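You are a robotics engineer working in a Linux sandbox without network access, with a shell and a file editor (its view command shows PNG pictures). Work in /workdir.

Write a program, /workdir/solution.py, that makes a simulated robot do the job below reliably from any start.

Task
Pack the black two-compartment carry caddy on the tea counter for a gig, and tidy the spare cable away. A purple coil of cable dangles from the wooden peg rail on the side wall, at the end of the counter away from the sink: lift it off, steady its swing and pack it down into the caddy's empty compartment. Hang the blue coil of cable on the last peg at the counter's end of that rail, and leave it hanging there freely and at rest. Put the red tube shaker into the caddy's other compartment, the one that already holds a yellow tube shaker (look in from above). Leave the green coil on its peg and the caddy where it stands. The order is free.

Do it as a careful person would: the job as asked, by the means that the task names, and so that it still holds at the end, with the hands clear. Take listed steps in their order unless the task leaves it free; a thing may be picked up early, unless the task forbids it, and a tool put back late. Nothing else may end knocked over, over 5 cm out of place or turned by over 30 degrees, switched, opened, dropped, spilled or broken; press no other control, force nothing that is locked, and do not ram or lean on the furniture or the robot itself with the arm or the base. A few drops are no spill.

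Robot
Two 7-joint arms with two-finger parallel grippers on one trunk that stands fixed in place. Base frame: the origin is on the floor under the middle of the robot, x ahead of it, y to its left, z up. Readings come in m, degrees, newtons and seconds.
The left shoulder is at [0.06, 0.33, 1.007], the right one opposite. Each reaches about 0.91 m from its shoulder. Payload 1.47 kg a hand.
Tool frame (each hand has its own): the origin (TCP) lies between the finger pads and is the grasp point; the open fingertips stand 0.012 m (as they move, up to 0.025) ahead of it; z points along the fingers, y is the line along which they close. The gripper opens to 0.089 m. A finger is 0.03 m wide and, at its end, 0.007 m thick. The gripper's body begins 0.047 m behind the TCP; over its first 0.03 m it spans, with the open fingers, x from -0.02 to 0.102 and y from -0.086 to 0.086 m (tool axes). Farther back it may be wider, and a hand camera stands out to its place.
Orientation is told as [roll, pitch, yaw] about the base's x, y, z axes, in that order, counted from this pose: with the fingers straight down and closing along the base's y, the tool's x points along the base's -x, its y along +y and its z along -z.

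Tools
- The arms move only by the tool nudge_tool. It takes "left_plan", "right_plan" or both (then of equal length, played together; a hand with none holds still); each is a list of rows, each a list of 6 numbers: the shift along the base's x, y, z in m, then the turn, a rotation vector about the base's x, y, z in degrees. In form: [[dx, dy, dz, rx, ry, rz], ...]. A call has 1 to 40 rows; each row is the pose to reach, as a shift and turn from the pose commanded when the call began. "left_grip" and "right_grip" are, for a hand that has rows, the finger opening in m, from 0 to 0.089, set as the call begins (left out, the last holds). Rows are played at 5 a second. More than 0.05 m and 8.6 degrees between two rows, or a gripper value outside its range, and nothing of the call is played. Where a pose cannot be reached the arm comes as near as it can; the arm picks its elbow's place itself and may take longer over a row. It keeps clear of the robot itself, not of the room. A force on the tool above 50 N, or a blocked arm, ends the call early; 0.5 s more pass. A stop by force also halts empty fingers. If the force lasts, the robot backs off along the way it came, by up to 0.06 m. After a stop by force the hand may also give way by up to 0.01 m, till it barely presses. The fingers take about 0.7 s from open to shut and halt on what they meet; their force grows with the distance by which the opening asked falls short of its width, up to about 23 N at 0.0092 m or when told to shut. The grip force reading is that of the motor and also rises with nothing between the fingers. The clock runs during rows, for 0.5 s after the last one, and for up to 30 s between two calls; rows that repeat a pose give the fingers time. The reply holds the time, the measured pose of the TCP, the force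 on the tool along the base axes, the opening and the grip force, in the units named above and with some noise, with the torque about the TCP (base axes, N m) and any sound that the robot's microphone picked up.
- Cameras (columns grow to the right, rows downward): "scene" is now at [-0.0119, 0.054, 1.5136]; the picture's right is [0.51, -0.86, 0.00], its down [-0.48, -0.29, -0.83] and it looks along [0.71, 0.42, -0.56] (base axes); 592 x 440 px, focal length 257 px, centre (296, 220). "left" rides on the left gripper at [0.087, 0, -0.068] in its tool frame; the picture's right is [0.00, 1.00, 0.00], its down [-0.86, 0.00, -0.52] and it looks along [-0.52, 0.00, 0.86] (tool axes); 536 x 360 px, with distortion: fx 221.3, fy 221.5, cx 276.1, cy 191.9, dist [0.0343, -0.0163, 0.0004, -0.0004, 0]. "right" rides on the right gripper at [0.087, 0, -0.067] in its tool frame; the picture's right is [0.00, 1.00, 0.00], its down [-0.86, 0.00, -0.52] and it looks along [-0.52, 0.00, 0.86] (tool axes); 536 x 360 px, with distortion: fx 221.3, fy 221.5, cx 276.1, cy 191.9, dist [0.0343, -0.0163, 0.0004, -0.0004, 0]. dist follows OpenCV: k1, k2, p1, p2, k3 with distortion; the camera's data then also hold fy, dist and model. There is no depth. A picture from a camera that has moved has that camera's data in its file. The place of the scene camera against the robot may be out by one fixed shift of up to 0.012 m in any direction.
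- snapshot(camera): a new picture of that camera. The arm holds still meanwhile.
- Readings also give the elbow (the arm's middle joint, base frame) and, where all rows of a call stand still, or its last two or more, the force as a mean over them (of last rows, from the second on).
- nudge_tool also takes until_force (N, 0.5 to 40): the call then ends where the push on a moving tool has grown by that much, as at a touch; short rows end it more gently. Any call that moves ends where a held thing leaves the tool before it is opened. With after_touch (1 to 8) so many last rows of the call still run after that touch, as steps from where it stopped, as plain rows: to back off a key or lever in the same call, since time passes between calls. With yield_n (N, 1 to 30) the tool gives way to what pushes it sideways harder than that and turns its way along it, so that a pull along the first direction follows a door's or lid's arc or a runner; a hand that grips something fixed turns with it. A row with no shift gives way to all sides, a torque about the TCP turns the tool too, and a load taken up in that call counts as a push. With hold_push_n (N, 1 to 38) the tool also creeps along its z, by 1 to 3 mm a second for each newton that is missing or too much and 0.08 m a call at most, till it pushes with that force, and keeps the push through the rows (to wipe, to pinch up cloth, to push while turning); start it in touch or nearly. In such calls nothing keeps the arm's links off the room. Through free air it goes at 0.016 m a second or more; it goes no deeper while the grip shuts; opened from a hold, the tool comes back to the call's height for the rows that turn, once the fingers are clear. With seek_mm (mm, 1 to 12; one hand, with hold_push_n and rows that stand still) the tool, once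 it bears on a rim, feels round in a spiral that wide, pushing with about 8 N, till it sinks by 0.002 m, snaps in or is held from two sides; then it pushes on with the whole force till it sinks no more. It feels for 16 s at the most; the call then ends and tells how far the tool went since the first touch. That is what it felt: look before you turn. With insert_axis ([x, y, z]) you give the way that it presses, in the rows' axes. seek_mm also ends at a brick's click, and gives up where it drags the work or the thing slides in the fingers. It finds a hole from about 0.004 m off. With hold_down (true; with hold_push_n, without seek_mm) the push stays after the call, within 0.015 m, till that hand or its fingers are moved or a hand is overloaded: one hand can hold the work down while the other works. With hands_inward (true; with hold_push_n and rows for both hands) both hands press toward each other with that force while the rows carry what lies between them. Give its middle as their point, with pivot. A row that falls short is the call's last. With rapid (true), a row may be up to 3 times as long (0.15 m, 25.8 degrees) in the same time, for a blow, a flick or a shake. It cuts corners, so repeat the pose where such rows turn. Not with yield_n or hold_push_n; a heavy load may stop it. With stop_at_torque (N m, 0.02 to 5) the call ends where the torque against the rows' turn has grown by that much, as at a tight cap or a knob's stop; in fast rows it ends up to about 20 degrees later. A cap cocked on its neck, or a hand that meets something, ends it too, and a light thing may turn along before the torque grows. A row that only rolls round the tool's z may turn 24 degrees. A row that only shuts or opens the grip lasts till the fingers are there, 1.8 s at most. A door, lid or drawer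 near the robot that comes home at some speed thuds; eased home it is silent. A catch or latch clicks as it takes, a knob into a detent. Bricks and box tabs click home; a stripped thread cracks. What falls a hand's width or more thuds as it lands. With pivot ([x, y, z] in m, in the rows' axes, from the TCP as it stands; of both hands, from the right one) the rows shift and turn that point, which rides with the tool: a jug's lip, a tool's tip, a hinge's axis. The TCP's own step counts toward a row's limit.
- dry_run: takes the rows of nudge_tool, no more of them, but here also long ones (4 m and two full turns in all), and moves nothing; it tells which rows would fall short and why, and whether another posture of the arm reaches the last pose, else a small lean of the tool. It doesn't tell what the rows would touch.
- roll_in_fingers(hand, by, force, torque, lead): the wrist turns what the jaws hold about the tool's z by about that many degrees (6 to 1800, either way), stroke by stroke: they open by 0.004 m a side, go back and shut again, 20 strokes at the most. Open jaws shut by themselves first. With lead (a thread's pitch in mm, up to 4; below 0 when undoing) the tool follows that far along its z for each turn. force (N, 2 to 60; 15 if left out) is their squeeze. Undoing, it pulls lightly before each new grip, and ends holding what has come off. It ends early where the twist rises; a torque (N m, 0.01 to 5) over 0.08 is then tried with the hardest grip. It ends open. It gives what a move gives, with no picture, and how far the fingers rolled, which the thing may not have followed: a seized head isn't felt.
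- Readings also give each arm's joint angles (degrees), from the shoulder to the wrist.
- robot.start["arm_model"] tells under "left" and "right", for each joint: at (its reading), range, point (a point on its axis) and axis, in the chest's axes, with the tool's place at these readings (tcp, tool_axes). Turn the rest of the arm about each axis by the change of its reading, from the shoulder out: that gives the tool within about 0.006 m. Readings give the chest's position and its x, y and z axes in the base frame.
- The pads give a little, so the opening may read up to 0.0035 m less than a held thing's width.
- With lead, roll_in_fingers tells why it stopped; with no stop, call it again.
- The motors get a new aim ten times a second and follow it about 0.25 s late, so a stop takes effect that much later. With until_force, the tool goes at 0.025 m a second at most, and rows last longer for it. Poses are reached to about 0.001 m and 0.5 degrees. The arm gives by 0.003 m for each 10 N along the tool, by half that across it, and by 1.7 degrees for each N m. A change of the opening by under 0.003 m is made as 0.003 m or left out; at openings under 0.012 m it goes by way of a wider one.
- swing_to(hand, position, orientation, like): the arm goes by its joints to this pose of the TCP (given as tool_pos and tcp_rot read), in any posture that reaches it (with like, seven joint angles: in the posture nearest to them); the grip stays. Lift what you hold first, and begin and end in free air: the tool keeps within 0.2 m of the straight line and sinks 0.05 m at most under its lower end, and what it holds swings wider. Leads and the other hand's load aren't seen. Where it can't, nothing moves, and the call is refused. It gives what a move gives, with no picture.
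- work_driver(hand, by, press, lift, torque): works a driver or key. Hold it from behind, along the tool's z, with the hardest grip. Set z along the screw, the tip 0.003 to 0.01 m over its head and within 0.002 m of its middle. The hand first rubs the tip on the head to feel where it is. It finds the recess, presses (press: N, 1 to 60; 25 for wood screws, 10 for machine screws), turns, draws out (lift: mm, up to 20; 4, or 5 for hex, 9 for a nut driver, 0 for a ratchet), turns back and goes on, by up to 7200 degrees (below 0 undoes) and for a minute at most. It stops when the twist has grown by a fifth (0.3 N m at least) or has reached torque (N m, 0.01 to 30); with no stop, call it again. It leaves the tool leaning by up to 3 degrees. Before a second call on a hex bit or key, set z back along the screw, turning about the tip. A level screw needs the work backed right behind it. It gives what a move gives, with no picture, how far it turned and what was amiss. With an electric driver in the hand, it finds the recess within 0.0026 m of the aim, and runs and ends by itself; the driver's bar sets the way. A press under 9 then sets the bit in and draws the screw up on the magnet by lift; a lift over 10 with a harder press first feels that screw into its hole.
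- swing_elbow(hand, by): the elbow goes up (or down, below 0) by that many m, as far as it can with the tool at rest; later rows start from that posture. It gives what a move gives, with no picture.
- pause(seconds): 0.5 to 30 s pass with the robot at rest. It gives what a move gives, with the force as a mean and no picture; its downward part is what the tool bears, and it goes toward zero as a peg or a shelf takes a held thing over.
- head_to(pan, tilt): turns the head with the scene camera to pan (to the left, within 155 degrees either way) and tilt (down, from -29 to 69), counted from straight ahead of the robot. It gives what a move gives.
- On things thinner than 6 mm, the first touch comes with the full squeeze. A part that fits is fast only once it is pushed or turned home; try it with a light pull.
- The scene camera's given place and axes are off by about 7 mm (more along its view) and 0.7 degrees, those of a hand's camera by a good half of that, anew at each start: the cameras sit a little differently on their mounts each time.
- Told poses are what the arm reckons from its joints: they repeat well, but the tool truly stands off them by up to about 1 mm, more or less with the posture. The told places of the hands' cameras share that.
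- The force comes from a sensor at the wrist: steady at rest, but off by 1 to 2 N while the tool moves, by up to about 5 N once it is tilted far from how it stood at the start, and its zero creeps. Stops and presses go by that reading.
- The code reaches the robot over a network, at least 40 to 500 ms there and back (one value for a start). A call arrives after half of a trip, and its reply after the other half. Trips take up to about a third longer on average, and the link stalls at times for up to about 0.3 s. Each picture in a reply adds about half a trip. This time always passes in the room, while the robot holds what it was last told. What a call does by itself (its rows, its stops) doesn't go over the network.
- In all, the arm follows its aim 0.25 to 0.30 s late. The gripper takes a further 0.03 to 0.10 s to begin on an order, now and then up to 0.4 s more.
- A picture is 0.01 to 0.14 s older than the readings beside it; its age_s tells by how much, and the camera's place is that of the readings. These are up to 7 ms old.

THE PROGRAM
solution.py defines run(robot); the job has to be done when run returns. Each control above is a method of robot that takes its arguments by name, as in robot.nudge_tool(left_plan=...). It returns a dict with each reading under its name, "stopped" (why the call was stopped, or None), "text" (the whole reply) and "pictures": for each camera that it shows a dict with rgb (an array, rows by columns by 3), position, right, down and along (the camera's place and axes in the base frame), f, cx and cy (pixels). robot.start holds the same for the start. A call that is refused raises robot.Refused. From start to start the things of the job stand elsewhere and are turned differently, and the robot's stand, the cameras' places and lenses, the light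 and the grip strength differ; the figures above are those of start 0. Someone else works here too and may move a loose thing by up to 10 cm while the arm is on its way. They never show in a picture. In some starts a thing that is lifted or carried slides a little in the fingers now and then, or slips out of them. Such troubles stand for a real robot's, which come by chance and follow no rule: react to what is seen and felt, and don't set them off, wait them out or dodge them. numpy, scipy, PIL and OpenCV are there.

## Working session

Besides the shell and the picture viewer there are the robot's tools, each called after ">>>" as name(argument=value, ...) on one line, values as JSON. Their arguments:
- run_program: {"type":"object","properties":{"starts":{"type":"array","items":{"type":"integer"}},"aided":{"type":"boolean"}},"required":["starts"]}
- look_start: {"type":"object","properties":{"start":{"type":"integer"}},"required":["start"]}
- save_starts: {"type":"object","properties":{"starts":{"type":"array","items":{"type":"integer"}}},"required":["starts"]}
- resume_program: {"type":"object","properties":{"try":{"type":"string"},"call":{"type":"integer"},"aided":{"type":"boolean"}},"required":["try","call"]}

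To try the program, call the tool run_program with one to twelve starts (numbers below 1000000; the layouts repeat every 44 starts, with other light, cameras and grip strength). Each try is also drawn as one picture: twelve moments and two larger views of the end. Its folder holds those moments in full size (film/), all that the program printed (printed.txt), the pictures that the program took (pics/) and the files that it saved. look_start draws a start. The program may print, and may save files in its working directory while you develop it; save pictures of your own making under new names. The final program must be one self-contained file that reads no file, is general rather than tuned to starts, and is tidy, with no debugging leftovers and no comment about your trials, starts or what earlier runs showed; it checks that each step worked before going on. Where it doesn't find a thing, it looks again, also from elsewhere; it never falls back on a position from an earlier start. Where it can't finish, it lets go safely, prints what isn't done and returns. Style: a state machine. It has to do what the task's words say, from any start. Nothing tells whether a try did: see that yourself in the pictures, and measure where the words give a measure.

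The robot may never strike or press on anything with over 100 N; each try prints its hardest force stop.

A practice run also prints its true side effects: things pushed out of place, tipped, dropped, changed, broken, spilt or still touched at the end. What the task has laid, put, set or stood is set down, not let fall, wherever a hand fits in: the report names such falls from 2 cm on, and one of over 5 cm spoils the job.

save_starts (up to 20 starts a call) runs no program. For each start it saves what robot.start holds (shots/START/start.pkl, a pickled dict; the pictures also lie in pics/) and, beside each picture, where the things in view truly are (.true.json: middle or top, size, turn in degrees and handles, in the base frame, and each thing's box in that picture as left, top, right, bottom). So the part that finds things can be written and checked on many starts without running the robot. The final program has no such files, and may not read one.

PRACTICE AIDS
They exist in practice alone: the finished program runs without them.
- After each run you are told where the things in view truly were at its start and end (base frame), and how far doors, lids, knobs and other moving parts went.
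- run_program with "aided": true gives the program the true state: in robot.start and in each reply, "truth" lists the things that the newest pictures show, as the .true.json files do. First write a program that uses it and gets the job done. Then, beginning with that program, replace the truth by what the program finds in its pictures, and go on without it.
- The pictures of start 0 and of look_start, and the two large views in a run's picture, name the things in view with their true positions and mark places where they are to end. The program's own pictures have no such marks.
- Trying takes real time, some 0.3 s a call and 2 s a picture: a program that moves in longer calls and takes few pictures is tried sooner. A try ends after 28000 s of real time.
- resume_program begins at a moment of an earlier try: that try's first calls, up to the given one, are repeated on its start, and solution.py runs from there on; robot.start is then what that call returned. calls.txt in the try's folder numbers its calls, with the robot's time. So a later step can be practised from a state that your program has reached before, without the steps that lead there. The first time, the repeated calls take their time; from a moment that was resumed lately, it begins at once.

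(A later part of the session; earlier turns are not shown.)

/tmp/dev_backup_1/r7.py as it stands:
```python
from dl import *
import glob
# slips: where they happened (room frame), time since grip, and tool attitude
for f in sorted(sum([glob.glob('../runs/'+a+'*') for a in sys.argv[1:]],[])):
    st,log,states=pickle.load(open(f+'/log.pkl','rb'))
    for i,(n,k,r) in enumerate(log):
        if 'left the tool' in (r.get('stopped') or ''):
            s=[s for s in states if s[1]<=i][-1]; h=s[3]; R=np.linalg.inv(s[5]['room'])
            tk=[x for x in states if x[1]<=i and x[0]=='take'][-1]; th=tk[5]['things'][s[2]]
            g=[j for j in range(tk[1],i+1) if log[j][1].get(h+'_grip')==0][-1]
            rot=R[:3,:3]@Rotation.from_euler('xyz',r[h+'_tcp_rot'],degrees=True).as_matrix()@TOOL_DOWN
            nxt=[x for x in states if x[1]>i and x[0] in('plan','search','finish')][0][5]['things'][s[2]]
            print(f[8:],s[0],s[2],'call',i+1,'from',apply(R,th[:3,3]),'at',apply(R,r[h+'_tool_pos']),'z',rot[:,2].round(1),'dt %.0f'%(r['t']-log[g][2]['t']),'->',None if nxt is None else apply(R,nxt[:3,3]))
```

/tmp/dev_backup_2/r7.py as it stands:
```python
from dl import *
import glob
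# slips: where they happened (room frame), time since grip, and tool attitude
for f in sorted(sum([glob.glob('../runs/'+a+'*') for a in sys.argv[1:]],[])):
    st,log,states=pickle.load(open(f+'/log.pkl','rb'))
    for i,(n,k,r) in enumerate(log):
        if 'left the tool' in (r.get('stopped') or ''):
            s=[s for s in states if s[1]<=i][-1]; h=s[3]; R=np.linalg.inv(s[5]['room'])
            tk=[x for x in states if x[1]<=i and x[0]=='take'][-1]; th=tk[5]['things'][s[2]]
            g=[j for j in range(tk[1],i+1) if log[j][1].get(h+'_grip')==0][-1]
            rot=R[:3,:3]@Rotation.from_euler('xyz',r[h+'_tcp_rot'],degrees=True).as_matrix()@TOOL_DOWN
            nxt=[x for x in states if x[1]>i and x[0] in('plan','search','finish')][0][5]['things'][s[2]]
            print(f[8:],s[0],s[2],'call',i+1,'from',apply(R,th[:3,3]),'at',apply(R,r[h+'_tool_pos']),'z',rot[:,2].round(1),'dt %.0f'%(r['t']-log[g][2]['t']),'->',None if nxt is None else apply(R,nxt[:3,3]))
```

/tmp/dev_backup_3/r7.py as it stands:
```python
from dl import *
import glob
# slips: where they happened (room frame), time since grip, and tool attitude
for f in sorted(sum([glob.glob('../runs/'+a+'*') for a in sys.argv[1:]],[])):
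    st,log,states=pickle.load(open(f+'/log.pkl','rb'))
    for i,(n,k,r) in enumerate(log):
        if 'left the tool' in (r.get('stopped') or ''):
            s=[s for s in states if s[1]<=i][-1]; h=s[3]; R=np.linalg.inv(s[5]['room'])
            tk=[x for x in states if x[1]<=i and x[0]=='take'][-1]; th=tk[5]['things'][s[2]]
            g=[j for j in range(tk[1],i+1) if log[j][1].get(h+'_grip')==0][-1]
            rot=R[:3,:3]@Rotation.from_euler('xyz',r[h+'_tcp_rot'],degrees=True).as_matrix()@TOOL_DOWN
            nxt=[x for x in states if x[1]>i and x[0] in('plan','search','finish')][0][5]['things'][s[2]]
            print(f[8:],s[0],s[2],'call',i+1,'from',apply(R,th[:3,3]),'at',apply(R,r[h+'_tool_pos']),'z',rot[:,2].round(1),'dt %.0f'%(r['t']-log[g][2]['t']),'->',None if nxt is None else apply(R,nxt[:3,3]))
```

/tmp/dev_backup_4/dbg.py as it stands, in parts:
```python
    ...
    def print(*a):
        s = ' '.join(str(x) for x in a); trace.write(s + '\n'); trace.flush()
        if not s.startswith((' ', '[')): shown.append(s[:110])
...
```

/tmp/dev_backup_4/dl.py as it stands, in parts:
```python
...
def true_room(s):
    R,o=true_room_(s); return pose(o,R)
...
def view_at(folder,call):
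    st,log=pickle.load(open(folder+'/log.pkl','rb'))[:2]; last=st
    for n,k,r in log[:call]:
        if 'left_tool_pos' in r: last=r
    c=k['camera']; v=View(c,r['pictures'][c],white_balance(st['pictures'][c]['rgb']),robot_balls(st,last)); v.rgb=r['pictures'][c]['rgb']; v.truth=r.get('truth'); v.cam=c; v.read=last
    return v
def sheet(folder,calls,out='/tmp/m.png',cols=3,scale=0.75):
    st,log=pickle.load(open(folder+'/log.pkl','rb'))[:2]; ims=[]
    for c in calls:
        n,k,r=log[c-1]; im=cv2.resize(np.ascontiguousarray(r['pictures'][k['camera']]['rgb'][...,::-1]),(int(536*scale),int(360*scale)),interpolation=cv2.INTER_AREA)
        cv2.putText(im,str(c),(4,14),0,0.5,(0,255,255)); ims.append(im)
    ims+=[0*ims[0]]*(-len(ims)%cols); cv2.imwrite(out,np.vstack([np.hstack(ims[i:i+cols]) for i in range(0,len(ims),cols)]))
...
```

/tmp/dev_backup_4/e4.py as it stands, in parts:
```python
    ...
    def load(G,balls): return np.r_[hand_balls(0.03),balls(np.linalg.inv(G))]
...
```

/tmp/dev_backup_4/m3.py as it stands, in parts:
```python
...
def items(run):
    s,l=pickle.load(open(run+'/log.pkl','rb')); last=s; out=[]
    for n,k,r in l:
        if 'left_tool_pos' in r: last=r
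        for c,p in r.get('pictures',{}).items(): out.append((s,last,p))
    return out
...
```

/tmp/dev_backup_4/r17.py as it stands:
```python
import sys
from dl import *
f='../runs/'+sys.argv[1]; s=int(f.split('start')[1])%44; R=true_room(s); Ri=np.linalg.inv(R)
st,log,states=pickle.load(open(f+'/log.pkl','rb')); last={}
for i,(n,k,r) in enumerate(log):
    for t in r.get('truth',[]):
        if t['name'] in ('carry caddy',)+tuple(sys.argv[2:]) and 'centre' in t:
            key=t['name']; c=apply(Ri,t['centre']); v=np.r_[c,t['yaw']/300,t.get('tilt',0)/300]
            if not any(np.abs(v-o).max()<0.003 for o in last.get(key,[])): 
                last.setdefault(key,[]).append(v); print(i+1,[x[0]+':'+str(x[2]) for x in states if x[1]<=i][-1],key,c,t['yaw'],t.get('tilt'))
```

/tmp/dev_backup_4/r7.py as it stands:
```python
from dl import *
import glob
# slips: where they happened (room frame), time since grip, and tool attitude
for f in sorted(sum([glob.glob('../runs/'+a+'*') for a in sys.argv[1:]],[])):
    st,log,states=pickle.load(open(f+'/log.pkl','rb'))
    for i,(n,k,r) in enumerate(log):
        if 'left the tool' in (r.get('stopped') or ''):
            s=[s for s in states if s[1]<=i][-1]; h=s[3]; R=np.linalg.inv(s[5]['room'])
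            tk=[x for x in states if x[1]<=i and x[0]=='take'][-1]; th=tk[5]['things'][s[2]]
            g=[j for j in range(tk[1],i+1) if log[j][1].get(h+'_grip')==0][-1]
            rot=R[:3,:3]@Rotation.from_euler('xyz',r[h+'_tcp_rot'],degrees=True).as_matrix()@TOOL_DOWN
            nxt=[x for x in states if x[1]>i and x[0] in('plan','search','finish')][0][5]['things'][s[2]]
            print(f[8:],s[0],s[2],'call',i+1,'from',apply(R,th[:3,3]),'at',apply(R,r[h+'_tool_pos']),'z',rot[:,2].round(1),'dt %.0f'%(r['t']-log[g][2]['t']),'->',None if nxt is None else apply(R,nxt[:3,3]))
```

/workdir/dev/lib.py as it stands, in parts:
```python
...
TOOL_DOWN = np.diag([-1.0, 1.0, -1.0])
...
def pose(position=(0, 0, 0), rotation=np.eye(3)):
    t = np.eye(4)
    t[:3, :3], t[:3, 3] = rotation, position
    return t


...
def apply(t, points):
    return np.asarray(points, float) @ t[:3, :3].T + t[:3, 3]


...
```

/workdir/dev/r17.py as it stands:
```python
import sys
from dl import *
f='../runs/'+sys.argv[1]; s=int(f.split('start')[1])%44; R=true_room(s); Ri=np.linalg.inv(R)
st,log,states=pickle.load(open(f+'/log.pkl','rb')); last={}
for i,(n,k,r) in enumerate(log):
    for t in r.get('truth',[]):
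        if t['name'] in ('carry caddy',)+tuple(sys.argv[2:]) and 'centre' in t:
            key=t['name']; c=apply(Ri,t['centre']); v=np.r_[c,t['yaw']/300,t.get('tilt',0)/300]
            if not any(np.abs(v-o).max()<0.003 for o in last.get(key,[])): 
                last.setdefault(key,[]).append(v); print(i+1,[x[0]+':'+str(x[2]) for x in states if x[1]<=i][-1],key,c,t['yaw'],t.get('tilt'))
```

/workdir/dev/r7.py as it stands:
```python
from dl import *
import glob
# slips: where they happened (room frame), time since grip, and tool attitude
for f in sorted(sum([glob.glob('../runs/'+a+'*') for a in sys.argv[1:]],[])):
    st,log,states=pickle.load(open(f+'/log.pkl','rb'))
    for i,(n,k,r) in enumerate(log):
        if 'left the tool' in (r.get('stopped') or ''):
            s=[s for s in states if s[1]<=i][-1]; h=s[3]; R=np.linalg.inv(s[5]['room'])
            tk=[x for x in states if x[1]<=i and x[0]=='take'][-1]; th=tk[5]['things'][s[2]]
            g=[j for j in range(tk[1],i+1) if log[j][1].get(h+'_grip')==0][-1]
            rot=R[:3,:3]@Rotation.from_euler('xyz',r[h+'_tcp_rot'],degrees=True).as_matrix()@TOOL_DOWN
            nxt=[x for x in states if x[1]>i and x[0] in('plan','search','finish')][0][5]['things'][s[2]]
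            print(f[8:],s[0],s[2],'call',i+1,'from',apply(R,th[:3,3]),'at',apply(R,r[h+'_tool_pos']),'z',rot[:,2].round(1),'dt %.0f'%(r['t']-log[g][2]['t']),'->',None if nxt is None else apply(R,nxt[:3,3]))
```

>>> run_program(starts=[34,38,3,4,26,16,40,51,1,36,39,43], aided=true)

```text
start 34: the program ran to its end; ended at 518 s after 141 calls; force stops 0; side effects: none; picture: runs/020_start34/film.png
truly, at the start (base frame, m): coiled cable middle [0.42, 0.496, 1.297], turned 0.0 degrees; coiled cable middle [0.63, 0.233, 0.921], turned 180.0 degrees; tube shaker middle [0.795, 0.19, 0.97], turned -156.0 degrees
truly, at the end (base frame, m): coiled cable middle [0.594, -0.087, 1.004], turned -24.0 degrees; caddy top [0.575, -0.076, 0.914], turned 90.0 degrees; coiled cable middle [0.419, 0.479, 1.302], turned -177.0 degrees; right cable peg top [0.42, 0.455, 1.374], turned 0.0 degrees; tube shaker middle [0.702, 0.045, 0.974], turned -128.0 degrees; carry caddy middle [0.634, -0.076, 1.015], turned 90.0 degrees; tube shaker middle [0.718, -0.21, 0.974], turned 0.0 degrees
truly, parts that move: coffee machine pod lever turns from 0 (shut) to 95 (open) degrees: -0 at the start, -0 to -0 on the way, -0 at the end; kettle lid turns from 0 (shut) to 82 (open) degrees: -0 at the start, -0 to -0 on the way, -0 at the end; kettle switch turns from 0 (shut) to 14 (open) degrees: -0 at the start, -0 to -0 on the way, -0 at the end; top tea counter drawer slides from 0 (shut) to 475 (open) mm: 0 at the start, 0 to 0 on the way, 0 at the end; second tea counter drawer slides from 0 (shut) to 475 (open) mm: 0 at the start, 0 to 0 on the way, 0 at the end; coffee machine brew button slides from 0 (shut) to 2 (open) mm: -0 at the start, -0 to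 -0 on the way, -0 at the end
carry (red): stopped in row 7 (left hand): the held thing left the tool; the commanded pose is now the measure | done

start 38: the program ran to its end; ended at 414 s after 136 calls; force stops 0; side effects: none; picture: runs/020_start38/film.png
truly, at the start (base frame, m): coiled cable middle [0.47, 0.496, 1.297], turned 0.0 degrees; coiled cable middle [0.68, 0.364, 0.921], turned 180.0 degrees; tube shaker middle [0.859, 0.328, 0.97], turned -144.0 degrees
truly, at the end (base frame, m): coiled cable middle [0.649, 0.073, 1.003], turned -130.0 degrees; caddy top [0.627, 0.055, 0.914], turned 89.0 degrees; coiled cable middle [0.469, 0.475, 1.303], turned -178.0 degrees; right cable peg top [0.47, 0.455, 1.374], turned 0.0 degrees; tube shaker middle [0.774, 0.177, 0.974], turned -166.0 degrees; caddy top [0.744, 0.054, 0.914], turned 89.0 degrees; carry caddy middle [0.685, 0.054, 1.015], turned 89.0 degrees; coffee machine pod lever middle [0.885, 0.174, 1.145], turned to -0.0 degrees (shut 0.0, open 95.0); tube shaker middle [0.768, -0.081, 0.974], turned 0.0 degrees
truly, parts that move: coffee machine pod lever turns from 0 (shut) to 95 (open) degrees: -0 at the start, -0 to -0 on the way, -0 at the end; kettle lid turns from 0 (shut) to 82 (open) degrees: -0 at the start, -0 to -0 on the way, -0 at the end; kettle switch turns from 0 (shut) to 14 (open) degrees: -0 at the start, -0 to -0 on the way, -0 at the end; coffee machine brew button slides from 0 (shut) to 2 (open) mm: -0 at the start, -0 to -0 on the way, -0 at the end; top tea counter drawer slides from 0 (shut) to 475 (open) mm: 0 at the start, 0 to 0 on the way, 0 at the end; second tea counter drawer slides from 0 (shut) to 475 (open) mm: 0 at the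 start, 0 to 0 on the way, 0 at the end
done

start 3: the program ran to its end; ended at 416 s after 131 calls; force stops 0; side effects: none; picture: runs/020_start3/film.png
truly, at the start (base frame, m): coiled cable middle [0.719, 0.054, 1.297], turned -45.0 degrees; caddy top [0.435, -0.448, 0.914], turned 45.0 degrees; coiled cable middle [0.674, -0.26, 0.921], turned -50.0 degrees; right cable peg top [0.689, 0.025, 1.374], turned -45.0 degrees; tube shaker middle [0.768, -0.413, 0.97], turned -50.0 degrees; coiled cable middle [0.393, 0.379, 1.297], turned -45.0 degrees; carry caddy middle [0.477, -0.489, 1.015], turned 45.0 degrees; tube shaker middle [0.441, -0.644, 0.974], turned -45.0 degrees; coffee machine pod lever middle [0.704, -0.548, 1.145], turned to -0.0 degrees (shut 0.0, open 95.0)
truly, at the end (base frame, m): coiled cable middle [0.453, -0.448, 0.999], turned 98.0 degrees; caddy top [0.435, -0.449, 0.914], turned 45.0 degrees; coiled cable middle [0.706, 0.041, 1.299], turned -49.0 degrees; right cable peg top [0.689, 0.025, 1.374], turned -45.0 degrees; tube shaker middle [0.511, -0.527, 0.974], turned 60.0 degrees; coiled cable middle [0.393, 0.379, 1.297], turned -45.0 degrees; carry caddy middle [0.477, -0.49, 1.015], turned 45.0 degrees; coffee machine pod lever middle [0.704, -0.548, 1.145], turned to -0.0 degrees (shut 0.0, open 95.0); tube shaker middle [0.441, -0.644, 0.974], turned -45.0 degrees
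truly, parts that move: coffee machine pod lever turns from 0 (shut) to 95 (open) degrees: -0 at the start, -0 to -0 on the way, -0 at the end; kettle lid turns from 0 (shut) to 82 (open) degrees: -0 at the start, -0 to -0 on the way, -0 at the end; kettle switch turns from 0 (shut) to 14 (open) degrees: -0 at the start, -0 to -0 on the way, -0 at the end; coffee machine brew button slides from 0 (shut) to 2 (open) mm: -0 at the start, -0 to -0 on the way, -0 at the end; top tea counter drawer slides from 0 (shut) to 475 (open) mm: 0 at the start, 0 to 0 on the way, 0 at the end; second tea counter drawer slides from 0 (shut) to 475 (open) mm: 0 at the start, 0 to 0 on the way, 0 at the end
carry (red): stopped in row 11 (right hand): the held thing left the tool; the commanded pose is now the measu | take (red): stopped in row 4 (right hand): the held thing left the tool; the commanded pose is now the measure | done

start 4: the program ran to its end; ended at 771 s after 215 calls; force stops 0; side effects: none; picture: runs/020_start4/film.png
truly, at the start (base frame, m): coiled cable middle [0.648, 0.054, 1.297], turned -45.0 degrees; caddy top [0.435, -0.421, 0.914], turned 45.0 degrees; coiled cable middle [0.726, -0.186, 0.921], turned 111.0 degrees; right cable peg top [0.619, 0.025, 1.374], turned -45.0 degrees; tube shaker middle [0.942, -0.255, 0.97], turned -25.0 degrees; coiled cable middle [0.323, 0.379, 1.297], turned -45.0 degrees; carry caddy middle [0.477, -0.463, 1.015], turned 45.0 degrees; tube shaker middle [0.441, -0.617, 0.974], turned -45.0 degrees; coffee machine pod lever middle [0.704, -0.521, 1.145], turned to -0.0 degrees (shut 0.0, open 95.0)
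truly, at the end (base frame, m): coiled cable middle [0.449, -0.426, 1.001], turned -180.0 degrees; caddy top [0.435, -0.421, 0.914], turned 45.0 degrees; coiled cable middle [0.632, 0.041, 1.302], turned 133.0 degrees; right cable peg top [0.619, 0.025, 1.374], turned -45.0 degrees; tube shaker middle [0.538, -0.498, 0.974], turned -86.0 degrees; caddy top [0.518, -0.504, 0.914], turned 45.0 degrees; coiled cable middle [0.323, 0.379, 1.297], turned -45.0 degrees; carry caddy middle [0.477, -0.463, 1.015], turned 45.0 degrees; coffee machine pod lever middle [0.704, -0.521, 1.145], turned to -0.0 degrees (shut 0.0, open 95.0); tube shaker middle [0.441, -0.617, 0.974], turned -45.0 degrees
truly, parts that move: coffee machine pod lever turns from 0 (shut) to 95 (open) degrees: -0 at the start, -0 to -0 on the way, -0 at the end; coffee machine brew button slides from 0 (shut) to 2 (open) mm: -0 at the start, -0 to -0 on the way, -0 at the end; top tea counter drawer slides from 0 (shut) to 475 (open) mm: 0 at the start, 0 to 0 on the way, 0 at the end; kettle switch turns from 0 (shut) to 14 (open) degrees: -0 at the start, -0 to -0 on the way, -0 at the end; kettle lid turns from 0 (shut) to 82 (open) degrees: -0 at the start, -0 to -0 on the way, -0 at the end; second tea counter drawer slides from 0 (shut) to 475 (open) mm: 0 at the start, 0 to 0 on the way, 0 at the end
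approach (red): the thing isn't seen twice in the same place | approach (red): the thing isn't seen twice in the same place | approach (red): the thing isn't seen twice in the same place | ..5.. | done

start 26: the program ran to its end; ended at 597 s after 154 calls; force stops 0; side effects: none; picture: runs/020_start26/film.png
truly, at the start (base frame, m): coiled cable middle [0.42, 0.546, 1.297], turned 0.0 degrees; coiled cable middle [0.63, 0.336, 0.921], turned 180.0 degrees; right cable peg top [0.42, 0.505, 1.374], turned 0.0 degrees; tube shaker middle [0.794, 0.391, 0.97], turned 144.0 degrees
truly, at the end (base frame, m): coiled cable middle [0.586, 0.044, 1.001], turned -113.0 degrees; caddy top [0.575, 0.026, 0.914], turned 90.0 degrees; coiled cable middle [0.419, 0.53, 1.301], turned -179.0 degrees; right cable peg top [0.42, 0.505, 1.374], turned 0.0 degrees; tube shaker middle [0.712, 0.073, 0.974], turned 25.0 degrees; caddy top [0.692, 0.026, 0.914], turned 90.0 degrees; carry caddy middle [0.634, 0.026, 1.015], turned 90.0 degrees; coffee machine pod lever middle [0.835, 0.145, 1.145], turned to -0.0 degrees (shut 0.0, open 95.0); tube shaker middle [0.718, -0.108, 0.974], turned 0.0 degrees
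truly, parts that move: coffee machine pod lever turns from 0 (shut) to 95 (open) degrees: -0 at the start, -0 to -0 on the way, -0 at the end; kettle lid turns from 0 (shut) to 82 (open) degrees: -0 at the start, -0 to -0 on the way, -0 at the end; kettle switch turns from 0 (shut) to 14 (open) degrees: -0 at the start, -0 to 14 on the way, -0 at the end; coffee machine brew button slides from 0 (shut) to 2 (open) mm: -0 at the start, -0 to -0 on the way, -0 at the end; top tea counter drawer slides from 0 (shut) to 475 (open) mm: 0 at the start, 0 to 0 on the way, 0 at the end; second tea counter drawer slides from 0 (shut) to 475 (open) mm: 0 at the start, 0 to 0 on the way, 0 at the end
carry (red): stopped in row 8 (left hand): the held thing left the tool; the commanded pose is now the measure | take (red): stopped in row 5 (left hand): the force on the tool changed by as much as was asked; the commanded | done

start 16: the program ran to its end; ended at 347 s after 109 calls; force stops 0; side effects: none; picture: runs/020_start16/film.png
truly, at the start (base frame, m): coiled cable middle [0.648, 0.054, 1.297], turned -45.0 degrees; caddy top [0.425, -0.388, 0.914], turned 45.0 degrees; coiled cable middle [0.685, -0.187, 0.921], turned -147.0 degrees; right cable peg top [0.619, 0.025, 1.374], turned -45.0 degrees; tube shaker middle [0.793, -0.324, 0.97], turned -123.0 degrees; coiled cable middle [0.323, 0.379, 1.297], turned -45.0 degrees; carry caddy middle [0.466, -0.429, 1.015], turned 45.0 degrees; tube shaker middle [0.431, -0.584, 0.974], turned -45.0 degrees; coffee machine pod lever middle [0.694, -0.488, 1.145], turned to -0.0 degrees (shut 0.0, open 95.0)
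truly, at the end (base frame, m): coiled cable middle [0.47, -0.363, 1.001], turned -175.0 degrees; coiled cable middle [0.637, 0.044, 1.302], turned 138.0 degrees; right cable peg top [0.619, 0.025, 1.374], turned -45.0 degrees; tube shaker middle [0.517, -0.476, 0.974], turned -5.0 degrees; coiled cable middle [0.323, 0.379, 1.297], turned -45.0 degrees; coffee machine pod lever middle [0.694, -0.488, 1.145], turned to -0.0 degrees (shut 0.0, open 95.0); carry caddy middle [0.466, -0.43, 1.015], turned 45.0 degrees; tube shaker middle [0.431, -0.584, 0.974], turned -45.0 degrees; coffee machine middle [0.759, -0.553, 1.022], turned -135.0 degrees
truly, parts that move: coffee machine pod lever turns from 0 (shut) to 95 (open) degrees: -0 at the start, -0 to -0 on the way, -0 at the end; kettle switch turns from 0 (shut) to 14 (open) degrees: -0 at the start, -0 to -0 on the way, -0 at the end; top tea counter drawer slides from 0 (shut) to 475 (open) mm: 0 at the start, 0 to 0 on the way, 0 at the end; kettle lid turns from 0 (shut) to 82 (open) degrees: -0 at the start, -0 to -0 on the way, -0 at the end; second tea counter drawer slides from 0 (shut) to 475 (open) mm: 0 at the start, 0 to 0 on the way, 0 at the end
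done

start 40: the program ran to its end; ended at 657 s after 192 calls; force stops 0; side effects: none; picture: runs/020_start40/film.png
truly, at the start (base frame, m): coiled cable middle [0.47, 0.496, 1.297], turned 0.0 degrees; coiled cable middle [0.678, 0.409, 0.921], turned 130.0 degrees; tube shaker middle [0.891, 0.265, 0.97], turned 132.0 degrees
truly, at the end (base frame, m): coiled cable middle [0.671, 0.025, 0.999], turned -111.0 degrees; caddy top [0.662, 0.01, 0.914], turned 90.0 degrees; coiled cable middle [0.47, 0.497, 1.299], turned 170.0 degrees; right cable peg top [0.47, 0.455, 1.374], turned 0.0 degrees; tube shaker middle [0.802, 0.138, 0.974], turned 25.0 degrees; caddy top [0.779, 0.01, 0.914], turned 90.0 degrees; carry caddy middle [0.72, 0.01, 1.015], turned 90.0 degrees; coffee machine pod lever middle [0.922, 0.13, 1.145], turned to -0.0 degrees (shut 0.0, open 95.0); tube shaker middle [0.805, -0.124, 0.974], turned 0.0 degrees
truly, parts that move: coffee machine pod lever turns from 0 (shut) to 95 (open) degrees: -0 at the start, -0 to -0 on the way, -0 at the end; kettle switch turns from 0 (shut) to 14 (open) degrees: -0 at the start, -0 to -0 on the way, -0 at the end; coffee machine brew button slides from 0 (shut) to 2 (open) mm: -0 at the start, -0 to -0 on the way, -0 at the end; top tea counter drawer slides from 0 (shut) to 475 (open) mm: 0 at the start, 0 to 0 on the way, 0 at the end; kettle lid turns from 0 (shut) to 82 (open) degrees: -0 at the start, -0 to -0 on the way, -0 at the end; second tea counter drawer slides from 0 (shut) to 475 (open) mm: 0 at the start, 0 to 0 on the way, 0 at the end
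carry (red): stopped in row 3 (left hand): the held thing left the tool; the commanded pose is now the measure | done

start 51: the program ran to its end; ended at 310 s after 102 calls; force stops 0; side effects: none; picture: runs/020_start51/film.png
truly, at the start (base frame, m): coiled cable middle [0.648, 0.054, 1.297], turned -45.0 degrees; caddy top [0.357, -0.456, 0.914], turned 45.0 degrees; coiled cable middle [0.665, -0.247, 0.921], turned -138.0 degrees; right cable peg top [0.619, 0.025, 1.374], turned -45.0 degrees; tube shaker middle [0.808, -0.315, 0.97], turned -25.0 degrees; carry caddy middle [0.398, -0.497, 1.015], turned 45.0 degrees; coffee machine pod lever middle [0.626, -0.556, 1.145], turned to -0.0 degrees (shut 0.0, open 95.0); tube shaker middle [0.363, -0.652, 0.974], turned -45.0 degrees
truly, at the end (base frame, m): coiled cable middle [0.363, -0.462, 0.999], turned 43.0 degrees; caddy top [0.357, -0.456, 0.914], turned 45.0 degrees; coiled cable middle [0.637, 0.044, 1.299], turned -48.0 degrees; right cable peg top [0.619, 0.025, 1.374], turned -45.0 degrees; tube shaker middle [0.449, -0.551, 0.974], turned 82.0 degrees; caddy top [0.44, -0.539, 0.914], turned 45.0 degrees; carry caddy middle [0.398, -0.497, 1.015], turned 45.0 degrees; tube shaker middle [0.363, -0.652, 0.974], turned -45.0 degrees
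truly, parts that move: coffee machine pod lever turns from 0 (shut) to 95 (open) degrees: -0 at the start, -0 to -0 on the way, -0 at the end; kettle switch turns from 0 (shut) to 14 (open) degrees: -0 at the start, -0 to -0 on the way, -0 at the end; kettle lid turns from 0 (shut) to 82 (open) degrees: -0 at the start, -0 to -0 on the way, -0 at the end; coffee machine brew button slides from 0 (shut) to 2 (open) mm: -0 at the start, -0 to -0 on the way, -0 at the end; top tea counter drawer slides from 0 (shut) to 475 (open) mm: 0 at the start, 0 to 0 on the way, 0 at the end; second tea counter drawer slides from 0 (shut) to 475 (open) mm: 0 at the start, 0 to 0 on the way, 0 at the end
done

start 1: the program ran to its end; ended at 652 s after 222 calls; force stops 0; side effects: none; picture: runs/020_start1/film.png
truly, at the start (base frame, m): coiled cable middle [0.719, 0.054, 1.297], turned -45.0 degrees; coiled cable middle [0.762, -0.199, 0.921], turned 135.0 degrees; right cable peg top [0.689, 0.025, 1.374], turned -45.0 degrees; tube shaker middle [0.897, -0.287, 0.97], turned -78.0 degrees; coiled cable middle [0.393, 0.379, 1.297], turned -45.0 degrees; carry caddy middle [0.545, -0.421, 1.015], turned 45.0 degrees; tube shaker middle [0.51, -0.575, 0.974], turned -45.0 degrees
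truly, at the end (base frame, m): coiled cable middle [0.521, -0.38, 1.0], turned 91.0 degrees; caddy top [0.504, -0.38, 0.914], turned 45.0 degrees; coiled cable middle [0.702, 0.039, 1.302], turned -48.0 degrees; right cable peg top [0.689, 0.025, 1.374], turned -45.0 degrees; tube shaker middle [0.588, -0.461, 0.974], turned 38.0 degrees; coiled cable middle [0.393, 0.379, 1.297], turned -45.0 degrees; carry caddy middle [0.546, -0.421, 1.015], turned 45.0 degrees; coffee machine pod lever middle [0.773, -0.479, 1.145], turned to -0.0 degrees (shut 0.0, open 95.0); tube shaker middle [0.51, -0.576, 0.974], turned -45.0 degrees
truly, parts that move: coffee machine pod lever turns from 0 (shut) to 95 (open) degrees: -0 at the start, -0 to -0 on the way, -0 at the end; kettle switch turns from 0 (shut) to 14 (open) degrees: -0 at the start, -0 to -0 on the way, -0 at the end; kettle lid turns from 0 (shut) to 82 (open) degrees: -0 at the start, -0 to -0 on the way, -0 at the end; coffee machine brew button slides from 0 (shut) to 2 (open) mm: -0 at the start, -0 to -0 on the way, -0 at the end; top tea counter drawer slides from 0 (shut) to 475 (open) mm: 0 at the start, 0 to 0 on the way, 0 at the end; second tea counter drawer slides from 0 (shut) to 475 (open) mm: 0 at the start, 0 to 0 on the way, 0 at the end; tap spout turns from 0 (shut) to 60 (open) degrees: 0 at the start, 0 to 0 on the way, 0 at the end
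lower (red): stopped in row 3 (right hand): the force on the tool changed by as much as was asked; the command | lower (red): stopped in row 4 (right hand): the force on the tool changed by as much as was asked; the command | carry (red): stopped in row 9 (right hand): the held thing left the tool; the commanded pose is now the measur | ..6.. | done

start 36: the program ran to its end; ended at 309 s after 91 calls; force stops 0; side effects: none; picture: runs/020_start36/film.png
truly, at the start (base frame, m): coiled cable middle [0.719, 0.054, 1.297], turned -45.0 degrees; caddy top [0.46, -0.423, 0.914], turned 45.0 degrees; coiled cable middle [0.791, -0.167, 0.921], turned -35.0 degrees; right cable peg top [0.689, 0.025, 1.374], turned -45.0 degrees; tube shaker middle [0.832, -0.354, 0.97], turned 156.0 degrees; coiled cable middle [0.393, 0.379, 1.297], turned -45.0 degrees; carry caddy middle [0.501, -0.465, 1.015], turned 45.0 degrees; tube shaker middle [0.466, -0.619, 0.974], turned -45.0 degrees
truly, at the end (base frame, m): coiled cable middle [0.471, -0.431, 1.0], turned 102.0 degrees; caddy top [0.46, -0.424, 0.914], turned 45.0 degrees; coiled cable middle [0.702, 0.036, 1.302], turned -48.0 degrees; right cable peg top [0.689, 0.025, 1.374], turned -45.0 degrees; tube shaker middle [0.548, -0.512, 0.974], turned -94.0 degrees; coiled cable middle [0.393, 0.379, 1.297], turned -45.0 degrees; coffee machine pod lever middle [0.729, -0.523, 1.145], turned to -0.0 degrees (shut 0.0, open 95.0); carry caddy middle [0.502, -0.465, 1.015], turned 45.0 degrees; tube shaker middle [0.466, -0.619, 0.974], turned -45.0 degrees
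truly, parts that move: coffee machine pod lever turns from 0 (shut) to 95 (open) degrees: -0 at the start, -0 to -0 on the way, -0 at the end; kettle lid turns from 0 (shut) to 82 (open) degrees: -0 at the start, -0 to -0 on the way, -0 at the end; kettle switch turns from 0 (shut) to 14 (open) degrees: -0 at the start, -0 to -0 on the way, -0 at the end; coffee machine brew button slides from 0 (shut) to 2 (open) mm: -0 at the start, -0 to -0 on the way, -0 at the end; top tea counter drawer slides from 0 (shut) to 475 (open) mm: 0 at the start, 0 to 0 on the way, 0 at the end; second tea counter drawer slides from 0 (shut) to 475 (open) mm: 0 at the start, 0 to 0 on the way, 0 at the end
done

start 39: the program ran to its end; ended at 552 s after 171 calls; force stops 0; side effects: none; picture: runs/020_start39/film.png
truly, at the start (base frame, m): coiled cable middle [0.683, 0.089, 1.297], turned -45.0 degrees; caddy top [0.485, -0.327, 0.914], turned 45.0 degrees; coiled cable middle [0.744, -0.147, 0.921], turned 135.0 degrees; right cable peg top [0.654, 0.06, 1.374], turned -45.0 degrees; tube shaker middle [0.865, -0.273, 0.97], turned -59.0 degrees; coiled cable middle [0.358, 0.415, 1.297], turned -45.0 degrees; carry caddy middle [0.527, -0.369, 1.015], turned 45.0 degrees; tube shaker middle [0.492, -0.523, 0.974], turned -45.0 degrees; coffee machine pod lever middle [0.754, -0.427, 1.145], turned to -0.0 degrees (shut 0.0, open 95.0)
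truly, at the end (base frame, m): coiled cable middle [0.49, -0.34, 1.0], turned 107.0 degrees; caddy top [0.486, -0.328, 0.914], turned 45.0 degrees; coiled cable middle [0.667, 0.075, 1.301], turned -46.0 degrees; right cable peg top [0.654, 0.06, 1.374], turned -45.0 degrees; tube shaker middle [0.63, -0.332, 0.938], turned -28.0 degrees; caddy top [0.569, -0.41, 0.914], turned 45.0 degrees; carry caddy middle [0.527, -0.369, 1.015], turned 45.0 degrees; coffee machine pod lever middle [0.754, -0.427, 1.145], turned to -0.0 degrees (shut 0.0, open 95.0); tube shaker middle [0.492, -0.523, 0.974], turned -45.0 degrees
truly, parts that move: coffee machine pod lever turns from 0 (shut) to 95 (open) degrees: -0 at the start, -0 to -0 on the way, -0 at the end; kettle lid turns from 0 (shut) to 82 (open) degrees: -0 at the start, -0 to -0 on the way, -0 at the end; coffee machine brew button slides from 0 (shut) to 2 (open) mm: -0 at the start, -0 to -0 on the way, -0 at the end; top tea counter drawer slides from 0 (shut) to 475 (open) mm: 0 at the start, 0 to 0 on the way, 0 at the end; kettle switch turns from 0 (shut) to 14 (open) degrees: -0 at the start, -0 to -0 on the way, -0 at the end; second tea counter drawer slides from 0 (shut) to 475 (open) mm: 0 at the start, 0 to 0 on the way, 0 at the end
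carry (red): stopped in row 15 (right hand): the held thing left the tool; the commanded pose is now the measu | lower (red): stopped in row 3 (right hand): the held thing left the tool; the commanded pose is now the measur | done

start 43: the program ran to its end; ended at 339 s after 104 calls; force stops 0; side effects: none; picture: runs/020_start43/film.png
truly, at the start (base frame, m): coiled cable middle [0.648, 0.054, 1.297], turned -45.0 degrees; caddy top [0.439, -0.425, 0.914], turned 45.0 degrees; coiled cable middle [0.74, -0.145, 0.921], turned -124.0 degrees; right cable peg top [0.619, 0.025, 1.374], turned -45.0 degrees; tube shaker middle [0.881, -0.293, 0.97], turned -115.0 degrees; coiled cable middle [0.323, 0.379, 1.297], turned -45.0 degrees; carry caddy middle [0.48, -0.466, 1.015], turned 45.0 degrees; tube shaker middle [0.445, -0.621, 0.974], turned -45.0 degrees; coffee machine pod lever middle [0.708, -0.524, 1.145], turned to -0.0 degrees (shut 0.0, open 95.0)
truly, at the end (base frame, m): coiled cable middle [0.449, -0.431, 1.001], turned -176.0 degrees; caddy top [0.439, -0.425, 0.914], turned 45.0 degrees; coiled cable middle [0.635, 0.039, 1.301], turned 138.0 degrees; right cable peg top [0.619, 0.025, 1.374], turned -45.0 degrees; tube shaker middle [0.522, -0.51, 0.974], turned 4.0 degrees; coiled cable middle [0.323, 0.379, 1.297], turned -45.0 degrees; carry caddy middle [0.48, -0.467, 1.015], turned 45.0 degrees; coffee machine pod lever middle [0.708, -0.524, 1.145], turned to -0.0 degrees (shut 0.0, open 95.0); tube shaker middle [0.445, -0.621, 0.974], turned -45.0 degrees
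truly, parts that move: coffee machine pod lever turns from 0 (shut) to 95 (open) degrees: -0 at the start, -0 to -0 on the way, -0 at the end; kettle switch turns from 0 (shut) to 14 (open) degrees: -0 at the start, -0 to -0 on the way, -0 at the end; kettle lid turns from 0 (shut) to 82 (open) degrees: -0 at the start, -0 to -0 on the way, -0 at the end; coffee machine brew button slides from 0 (shut) to 2 (open) mm: -0 at the start, -0 to -0 on the way, -0 at the end; top tea counter drawer slides from 0 (shut) to 475 (open) mm: 0 at the start, 0 to 0 on the way, 0 at the end; second tea counter drawer slides from 0 (shut) to 475 (open) mm: 0 at the start, 0 to 0 on the way, 0 at the end
done
```

```bash
cd /workdir; grep "" runs/020_start26/trace.txt | sed -n '/plan red/,$p' | cut -c1-110 | tr '\n' ';' | cut -c1-2500; echo; cd dev; python - <<'E'
from dl import *
f='../runs/020_start26'
st,log,states=pickle.load(open(f+'/log.pkl','rb')); R=np.linalg.inv(true_room(26)); last=None
for i,(n,k,r) in enumerate(log):
    for t in r.get('truth',[]):
        if 'switch' in t['name']:
            d={k:v for k,v in t.items() if k not in('box','size','name')}
            if str(d)!=last: print(i+1,d,apply(R,t['centre'])); last=str(d)
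    for l in r.get('text','').split('\n'):
        if 'sound' in l or 'click' in l or 'thud' in l or 'leant' in l: print(i+1,n,l)
print('kettle',apply(R,states[-1][5]['kettle'][:3,3]))
E
python r17.py 020_start26 | tail -12
```

```text
   plan red left 2.9 0;[approach t=210 call 60];   approach [ 2. -2.  0.];[take t=260 call 64];   there 0.78 0.95;   width 0.0472;[steady t=277 call 71];   in hand [ 0. -0.  0.] [-0.  0. -0.];   caddy [ 1. -1.  0.] 0.0 0.78 1.0;[carry t=279 call 74] cpu 127 mem 340;carry (red): stopped in row 8 (left hand): the held thing left the tool; the commanded pose is now the measure;[recover t=289 call 75];[choose t=292 call 78] cpu 138 mem 347;[plan t=292 call 78];   plan red None inf 0;   detour 1.97 1.15 left left;[approach t=292 call 78];   approach: moved [13. 30.  0.];[choose t=332 call 82] cpu 168 mem 347;[plan t=332 call 82];   plan red None inf 0;   detour 1.97 inf None left;   plan red None inf 1;   detour 1.78 inf None left;   plan red None inf 2;   detour 1.28 3.66 left left;[approach t=332 call 82];   approach [4. 1. 0.];[take t=371 call 85];take (red): stopped in row 5 (left hand): the force on the tool changed by as much as was asked; the commanded;[recover t=386 call 90];[choose t=388 call 93] cpu 322 mem 356;[plan t=388 call 93];   plan red None inf 0;   detour 1.97 inf None left;   plan red None inf 1;   detour 1.78 5.39 left left;[approach t=388 call 93];   approach [ 1. -0.  0.];[take t=424 call 96];   there 0.78 0.89;   width 0.0452;[steady t=441 call 103];   in hand [-1.  0.  1.] [0. 2. 0.];   caddy [ 1. -0.  0.] 1.0 0.79 0.99;[carry t=443 call 106] cpu 403 mem 356;   in hand [-6.  0.  9.] [ 0. -3.  0.];   in hand [ 2.  0. -4.] [-0.  3. -0.];[lower t=460 call 110];   lower True 0.0086 0 [-0.2  0.   0. ];   lower True 0.0082 0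 [0.1 0.  0.2];[release t=466 call 113];   out 0.4 0.0757;   rest [  5. -18.  -8.] False;   rest [-0.  0.  0.] False;[choose t=478 call 119] cpu 412 mem 356;[plan t=478 call 119];   plan red left 1.97 0;[approach t=478 call 119];   approach [-5. 11.  0.];   approach [ 1. -0.  0.];[take t=531 call 125];   there 0.43 0.74;   width 0.0476;[steady t=548 call 132];   in hand [ 2. -0.  1.] [-0.  2.  0.];   caddy [ 2. -1.  0.] 1.0 0.79 0.84;[carry t=549 call 135] cpu 452 mem 356;   in hand [ 5.  0. -1.] [ 0.  1. -0.];[lower t=562 call 139];   lower True 0.008 -0.0 [ 0.8 -0.3  0.1];   lower True 0.008 -0.0 [ 1.1 -0.7  0.2];[release t=573 call 143];   out 0.8 0.0566;   out 0.6 0.0562;   out 0.6 0.0566;   rest [0. 0. 0.] True;[choose t=585 call 149] cpu 458 mem 356;[inspect t=585 call 149];[choose t=596 call 154] cpu 464 mem 365;[finish t=596 call 154] cpu 464 mem 365;done;

2 {'centre': [0.851, 0.349, 0.948], 'handles': [[0.847, 0.346, 0.952]], 'moves': 'turns', 'axis': [0.5, -0.87, 0.0], 'pivot': [0.885, 0.368, 0.948], 'now': -0.0, 'shut_open': [0.0, 14.0]} [ 0.431 -0.156  0.948]
75 {'centre': [0.852, 0.349, 0.939], 'handles': [[0.847, 0.346, 0.941]], 'moves': 'turns', 'axis': [0.5, -0.87, 0.0], 'pivot': [0.885, 0.368, 0.948], 'now': 14.0, 'shut_open': [0.0, 14.0]} [ 0.432 -0.156  0.939]
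75 nudge_tool heard: thud, click
94 {'centre': [0.851, 0.349, 0.948], 'handles': [[0.847, 0.346, 0.952]], 'moves': 'turns', 'axis': [0.5, -0.87, 0.0], 'pivot': [0.885, 0.368, 0.948], 'now': -0.0, 'shut_open': [0.0, 14.0]} [ 0.431 -0.156  0.948]
94 nudge_tool heard: click
kettle [ 0.533 -0.102  0.91 ]
2 survey:None carry caddy [ 0.213 -0.479  1.015] 90.0 0
```

```bash
cd /workdir; for s in 4 1; do grep "" runs/020_start$s/trace.txt | sed -n '/plan red/,$p' | cut -c1-90 | sed 's/ cpu.*//; s/^ *//; s/ t=[0-9]* call//' | tr '\n' ';' | cut -c1-3800; echo; echo; done; cd dev; python r7.py 016 017_start26 017_start4 019 020 2>&1 | grep -v Error | cut -c1-170
```

```text
plan red None inf 0;detour 0.09 2.91 right right;[approach 97];approach [-11.   2.   0.];approach [-6. -3.  0.];approach [-8. -2.  0.];approach [9. 4. 0.];approach (red): the thing isn't seen twice in the same place;[recover 108];[choose 111];[plan 111];plan red None inf 0;detour 0.09 1.51 right right;[approach 111];approach [-9. -1.  0.];approach [10.  2.  0.];approach [-9. -4.  0.];approach [8. 4. 0.];approach (red): the thing isn't seen twice in the same place;[recover 120];[choose 123];[plan 123];plan red None inf 0;detour 0.09 1.46 right right;[approach 123];approach [-8. -4.  0.];approach [9. 4. 0.];approach [-9. -4.  0.];approach [8. 3. 0.];approach (red): the thing isn't seen twice in the same place;[recover 132];[choose 135];[plan 135];plan red None inf 0;detour 0.09 1.46 right right;[approach 135];approach [-4. -2.  0.];approach [8. 3. 0.];approach [-6. -3.  0.];approach [-7.  1.  0.];approach (red): the thing isn't seen twice in the same place;[recover 144];[choose 147];[plan 147];plan red None inf 0;detour 0.09 0.77 right right;[approach 147];approach [9. 2. 0.];approach [-8. -4.  0.];approach [11.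  6.  0.];approach [ 2. -1.  0.];[take 158];there 0.51 0.92;width 0.0468;[steady 165];in hand [ 0. -0.  2.] [-0. -0.  0.];[carry 169];in hand [ 5. -0.  3.] [ 0. -0.  0.];[lower 171];lower True 0.0054 0 [-0.5  0.9  0.1];[release 173];out 1.0 0.076;rest [-3.  2. -5.] False;rest [-0. -0.  0.] False;[choose 179];[plan 179];plan red right 0.09 0;[approach 179];approach [ 7. -6.  0.];approach [-1.  1.  0.];[take 186];there 0.85 0.83;width 0.0473;[steady 193];in hand [0. 0. 0.] [-0.  1. -0.];[carry 196];in hand [ 3. -0. -2.] [ 0. -1.  0.];[lower 199];lower True -0.0001 -0.0 [ 0.1  0.6 -0.2];[release 202];out 0.4 0.076;out 0.6 0.076;out 1.0 0.0764;rest [-3.  1. -4.] True;rest [ 0. -0.  0.] True;[choose 210];[inspect 210];[choose 215];[finish 215];done;


plan red right 2.21 0;detour 0.14 0.3 right right;[approach 68];approach [-8.  2.  0.];approach [-0. -0.  0.];[take 74];there 0.79 0.89;width 0.0476;[steady 81];in hand [-0. -0. -0.] [0. 0. 0.];[carry 84];in hand [-0. -0. -4.] [0. 0. 0.];[lower 86];lower True 0.0 0 [0.8 0.  0.4];[release 88];out 1.2 0.0764;rest [-2.  4. -0.] False;rest [ 0. -0.  0.] False;[choose 94];[plan 94];plan red right 0.21 0;[approach 94];approach [ 4. -5.  0.];approach [0. 0. 0.];[take 99];there 0.83 0.84;width 0.0476;[steady 106];in hand [ 0.  0. -1.] [ 0. -0.  0.];[carry 109];in hand [11.  0. 21.] [ 0. -8.  0.];in hand [-1. -0.  4.] [-0.  1.  0.];[lower 114];lower (red): stopped in row 3 (right hand): the force on the tool changed by as much as wa;[recover 116];[steady 116];in hand [-1.  0.  3.] [0. 1. 0.];caddy [-3. -4.  0.] 1.0 0.76 0.92;[carry 119];in hand [-2. -0.  3.] [-0.  1. -0.];[lower 121];lower (red): stopped in row 4 (right hand): the force on the tool changed by as much as wa;[recover 123];[steady 123];in hand [-1. -0.  4.] [0. 1. 0.];caddy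 [-1. -2.  0.] 2.0 0.75 0.99;[carry 126];in hand [-3.  0.  5.] [-0.  0. -0.];[lower 129];lower True 0.0194 0 [ 1.1 -0.1 -0.4];lower True 0.0194 0 [ 1.  -0.1 -0.2];[release 132];out 0.9 0.0764;rest [ -1.   0. -19.] False;rest [0. 0. 0.] False;[choose 138];[plan 138];plan red right 0.49 0;[approach 138];approach [4. 6. 0.];approach [-0.  0.  0.];[take 143];there 0.96 0.88;width 0.0473;[steady 150];in hand [-0. -0. -0.] [-0.  1. -0.];caddy [-1. -2.  0.] 2.0 0.75 0.99;[carry 153];carry (red): stopped in row 9 (right hand): the held thing left the tool; the commanded po;[recover 154];[choose 157];[plan 157];plan blue None inf 0;detour 0.0 inf None right;plan blue None inf 1;detour 0.0 inf None right;plan blue None inf 2;detour 0.0 inf None right;no arm reaches the blue thing with a grasp that is of use;[choose 157];[search 157];[choose 167];[plan 167];plan red right 0.49 0;[approach 167];approach [1. 6. 0.];approach [-0. -1.  0.];[take 172];there 0.94 0.88;width 0.0473;[steady 179];in hand [ 0.  0. -2.] [-0.  1.  0.];caddy [-1. -3.  0.] 1.0 0.75 0.99;[carry 183];carry (red): stopped in row 8 (right hand): the held thing left the tool; the commanded po;[recover 184];[choose 187];[plan 187];plan red right 1.79 0;[approach 187];approach [-1. -4.  0.];approach [1. 0. 0.];[take 192];there 0.89 0.87;width 0.0476;[steady 199];in hand [-0. -0.  0.] [-0. -0.  0.];caddy [-1. -3.  0.] 2.0 0.75 1.0;[carry 202];in hand [-1.  0. -6.] [ 0.  0. -0.];[lower 205];lower True 0.0062 -0.0 [ 1.5 -0.4 -0.7];[release 208];out 0.6 0.0764;out 0.6 0.0764;out 1.2 0.0764;rest [-6. 10. -4.] True;rest [0. 0. 0.] True;[choose 216];[inspect 216];caddy [-1. -2.  0.] 2.0 0.75 0.79;[choose 222];[finish 222];done;


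016_start16 carry red call 91 from [ 0.375 -0.131  0.97 ] at [ 0.3   -0.209  1.129] z [ 0.2  0.  -1. ] dt 18 -> None
016_start4 take red call 164 from [0.419 0.025 0.97 ] at [0.401 0.003 1.063] z [ 0.6  0.8 -0.3] dt 4 -> [0.409 0.015 0.97 ]
017_start26 carry red call 81 from [ 0.381 -0.118  0.97 ] at [ 0.241 -0.104  1.077] z [ 0.2  0.5 -0.9] dt 16 -> [ 0.265 -0.102  0.97 ]
017_start4 lower red call 86 from [0.419 0.024 0.97 ] at [ 0.169 -0.157  1.056] z [ 0.9  0.3 -0.3] dt 20 -> [ 0.326 -0.146  0.933]
017_start4 carry red call 106 from [ 0.326 -0.149  0.933] at [ 0.185 -0.111  1.068] z [ 0.9  0.5 -0.2] dt 18 -> [ 0.21  -0.154  0.97 ]
017_start4 take red call 120 from [ 0.209 -0.156  0.97 ] at [ 0.212 -0.16   1.076] z [-0.1  0.1 -1. ] dt 5 -> [ 0.21  -0.152  0.97 ]
019_start34 carry red call 83 from [ 0.375 -0.268  0.97 ] at [ 0.274 -0.228  1.102] z [ 0.3 -0.4 -0.9] dt 14 -> [ 0.329 -0.151  0.933]
020_start1 carry red call 154 from [ 0.352 -0.674  0.97 ] at [ 0.289 -0.698  1.163] z [ 0.   0.1 -1. ] dt 16 -> [ 0.325 -0.717  0.97 ]
020_start1 carry red call 184 from [ 0.322 -0.713  0.97 ] at [ 0.348 -0.632  1.188] z [ 0.1  0.2 -1. ] dt 16 -> [ 0.456 -0.652  0.933]
020_start26 carry red call 75 from [ 0.379 -0.12   0.97 ] at [ 0.319 -0.209  1.163] z [ 0.4 -0.1 -0.9] dt 18 -> [ 0.369 -0.297  0.933]
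020_start3 carry red call 74 from [ 0.368 -0.251  0.97 ] at [ 0.273 -0.246  1.157] z [ 0.3  0.2 -0.9] dt 19 -> [ 0.375 -0.225  0.933]
020_start3 take red call 91 from [ 0.378 -0.227  0.933] at [ 0.34  -0.207  0.98 ] z [ 0.8 -0.4 -0.3] dt 4 -> [ 0.375 -0.236  0.933]
020_start34 carry red call 101 from [ 0.228 -0.234  0.97 ] at [ 0.27  -0.304  1.153] z [ 0.5 -0.1 -0.9] dt 20 -> [ 0.365 -0.256  0.933]
020_start39 carry red call 111 from [ 0.397 -0.085  0.97 ] at [ 0.294 -0.181  1.155] z [ 0.5  0.2 -0.9] dt 20 -> [ 0.254 -0.064  0.933]
020_start39 lower red call 162 from [ 0.184 -0.135  0.97 ] at [ 0.282 -0.374  1.129] z [-0.1  0.1 -1. ] dt 28 -> [ 0.258 -0.29   0.933]
020_start40 carry red call 126 from [ 0.177 -0.126  0.97 ] at [ 0.252 -0.211  1.219] z [ 0.8 -0.  -0.6] dt 26 -> None
```

```bash
cd /workdir/dev; python lay.py 2>/dev/null | grep -E '^ ?(9|20|32) ' ; python - <<'E'
from dl import *
f='../runs/020_start1'
st,log,states=pickle.load(open(f+'/log.pkl','rb'))
calls=[i+1 for i in range(100,130) if log[i][0]=='snapshot' and log[i][1]['camera']!='scene']; print(calls)
for c in calls:
    v=view_at(f,c); r=v.read; h='right'; T=pose(r[h+'_tool_pos'],Rotation.from_euler('xyz',r[h+'_tcp_rot'],degrees=True).as_matrix()@TOOL_DOWN)
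    t=min([t for t in v.truth if t['name']=='tube shaker'],key=lambda t:np.linalg.norm(t['centre']-T[:3,3]))
    S=[x for x in states if x[1]<=c+2][-1]
    print(c,'true in tool',apply(np.linalg.inv(T),t['centre']),t['tilt'],'believed',np.linalg.inv(S[4])[:3,3],np.linalg.inv(S[4])[:3,2],S[:2])
sheet(f,calls[:6],scale=0.8)
E
```

```text
9 [-0.37 -0.81 45.  ] [ 21 -48] [ 30 -62] [ 51 -36] [ 53 -11] [ 39 -10] [ 22 -11]
20 [-0.37 -0.81 45.  ] [ 25 -45] [ 33 -58] [ 54 -33] - [42  3] [22 -9]
32 [-0.37 -0.81 45.  ] [ 21 -50] [ 30 -64] - - [ 37 -11] [ 18 -15]
[102, 104, 108, 112, 114, 118, 121, 125, 129]
102 true in tool [ 0.01  -0.001  0.029] 0 believed [0.005 0.    0.03 ] [-0.174  0.    -0.985] ('take', 99)
104 true in tool [ 0.011 -0.     0.029] 0 believed [ 0.005 -0.     0.03 ] [-0.174  0.    -0.985] ('steady', 106)
108 true in tool [0.011 0.    0.029] 0 believed [ 0.005 -0.     0.03 ] [-0.174  0.    -0.985] ('carry', 109)
112 true in tool [ 0.015 -0.     0.069] 11 believed [0.015 0.    0.05 ] [-0.03  0.   -1.  ] ('lower', 114)
114 true in tool [ 0.015 -0.     0.068] 15 believed [0.015 0.    0.05 ] [-0.03  0.   -1.  ] ('steady', 116)
118 true in tool [ 0.015 -0.001  0.068] 15 believed [0.015 0.    0.05 ] [-0.03  0.   -1.  ] ('carry', 119)
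121 true in tool [ 0.015 -0.001  0.067] 15 believed [0.015 0.    0.05 ] [-0.03  0.   -1.  ] ('steady', 123)
125 true in tool [ 0.015 -0.001  0.068] 15 believed [0.015 0.    0.05 ] [-0.03  0.   -1.  ] ('carry', 126)
129 true in tool [0.015 0.    0.068] 4 believed [0.015 0.    0.05 ] [-0.03  0.   -1.  ] ('lower', 129)
```

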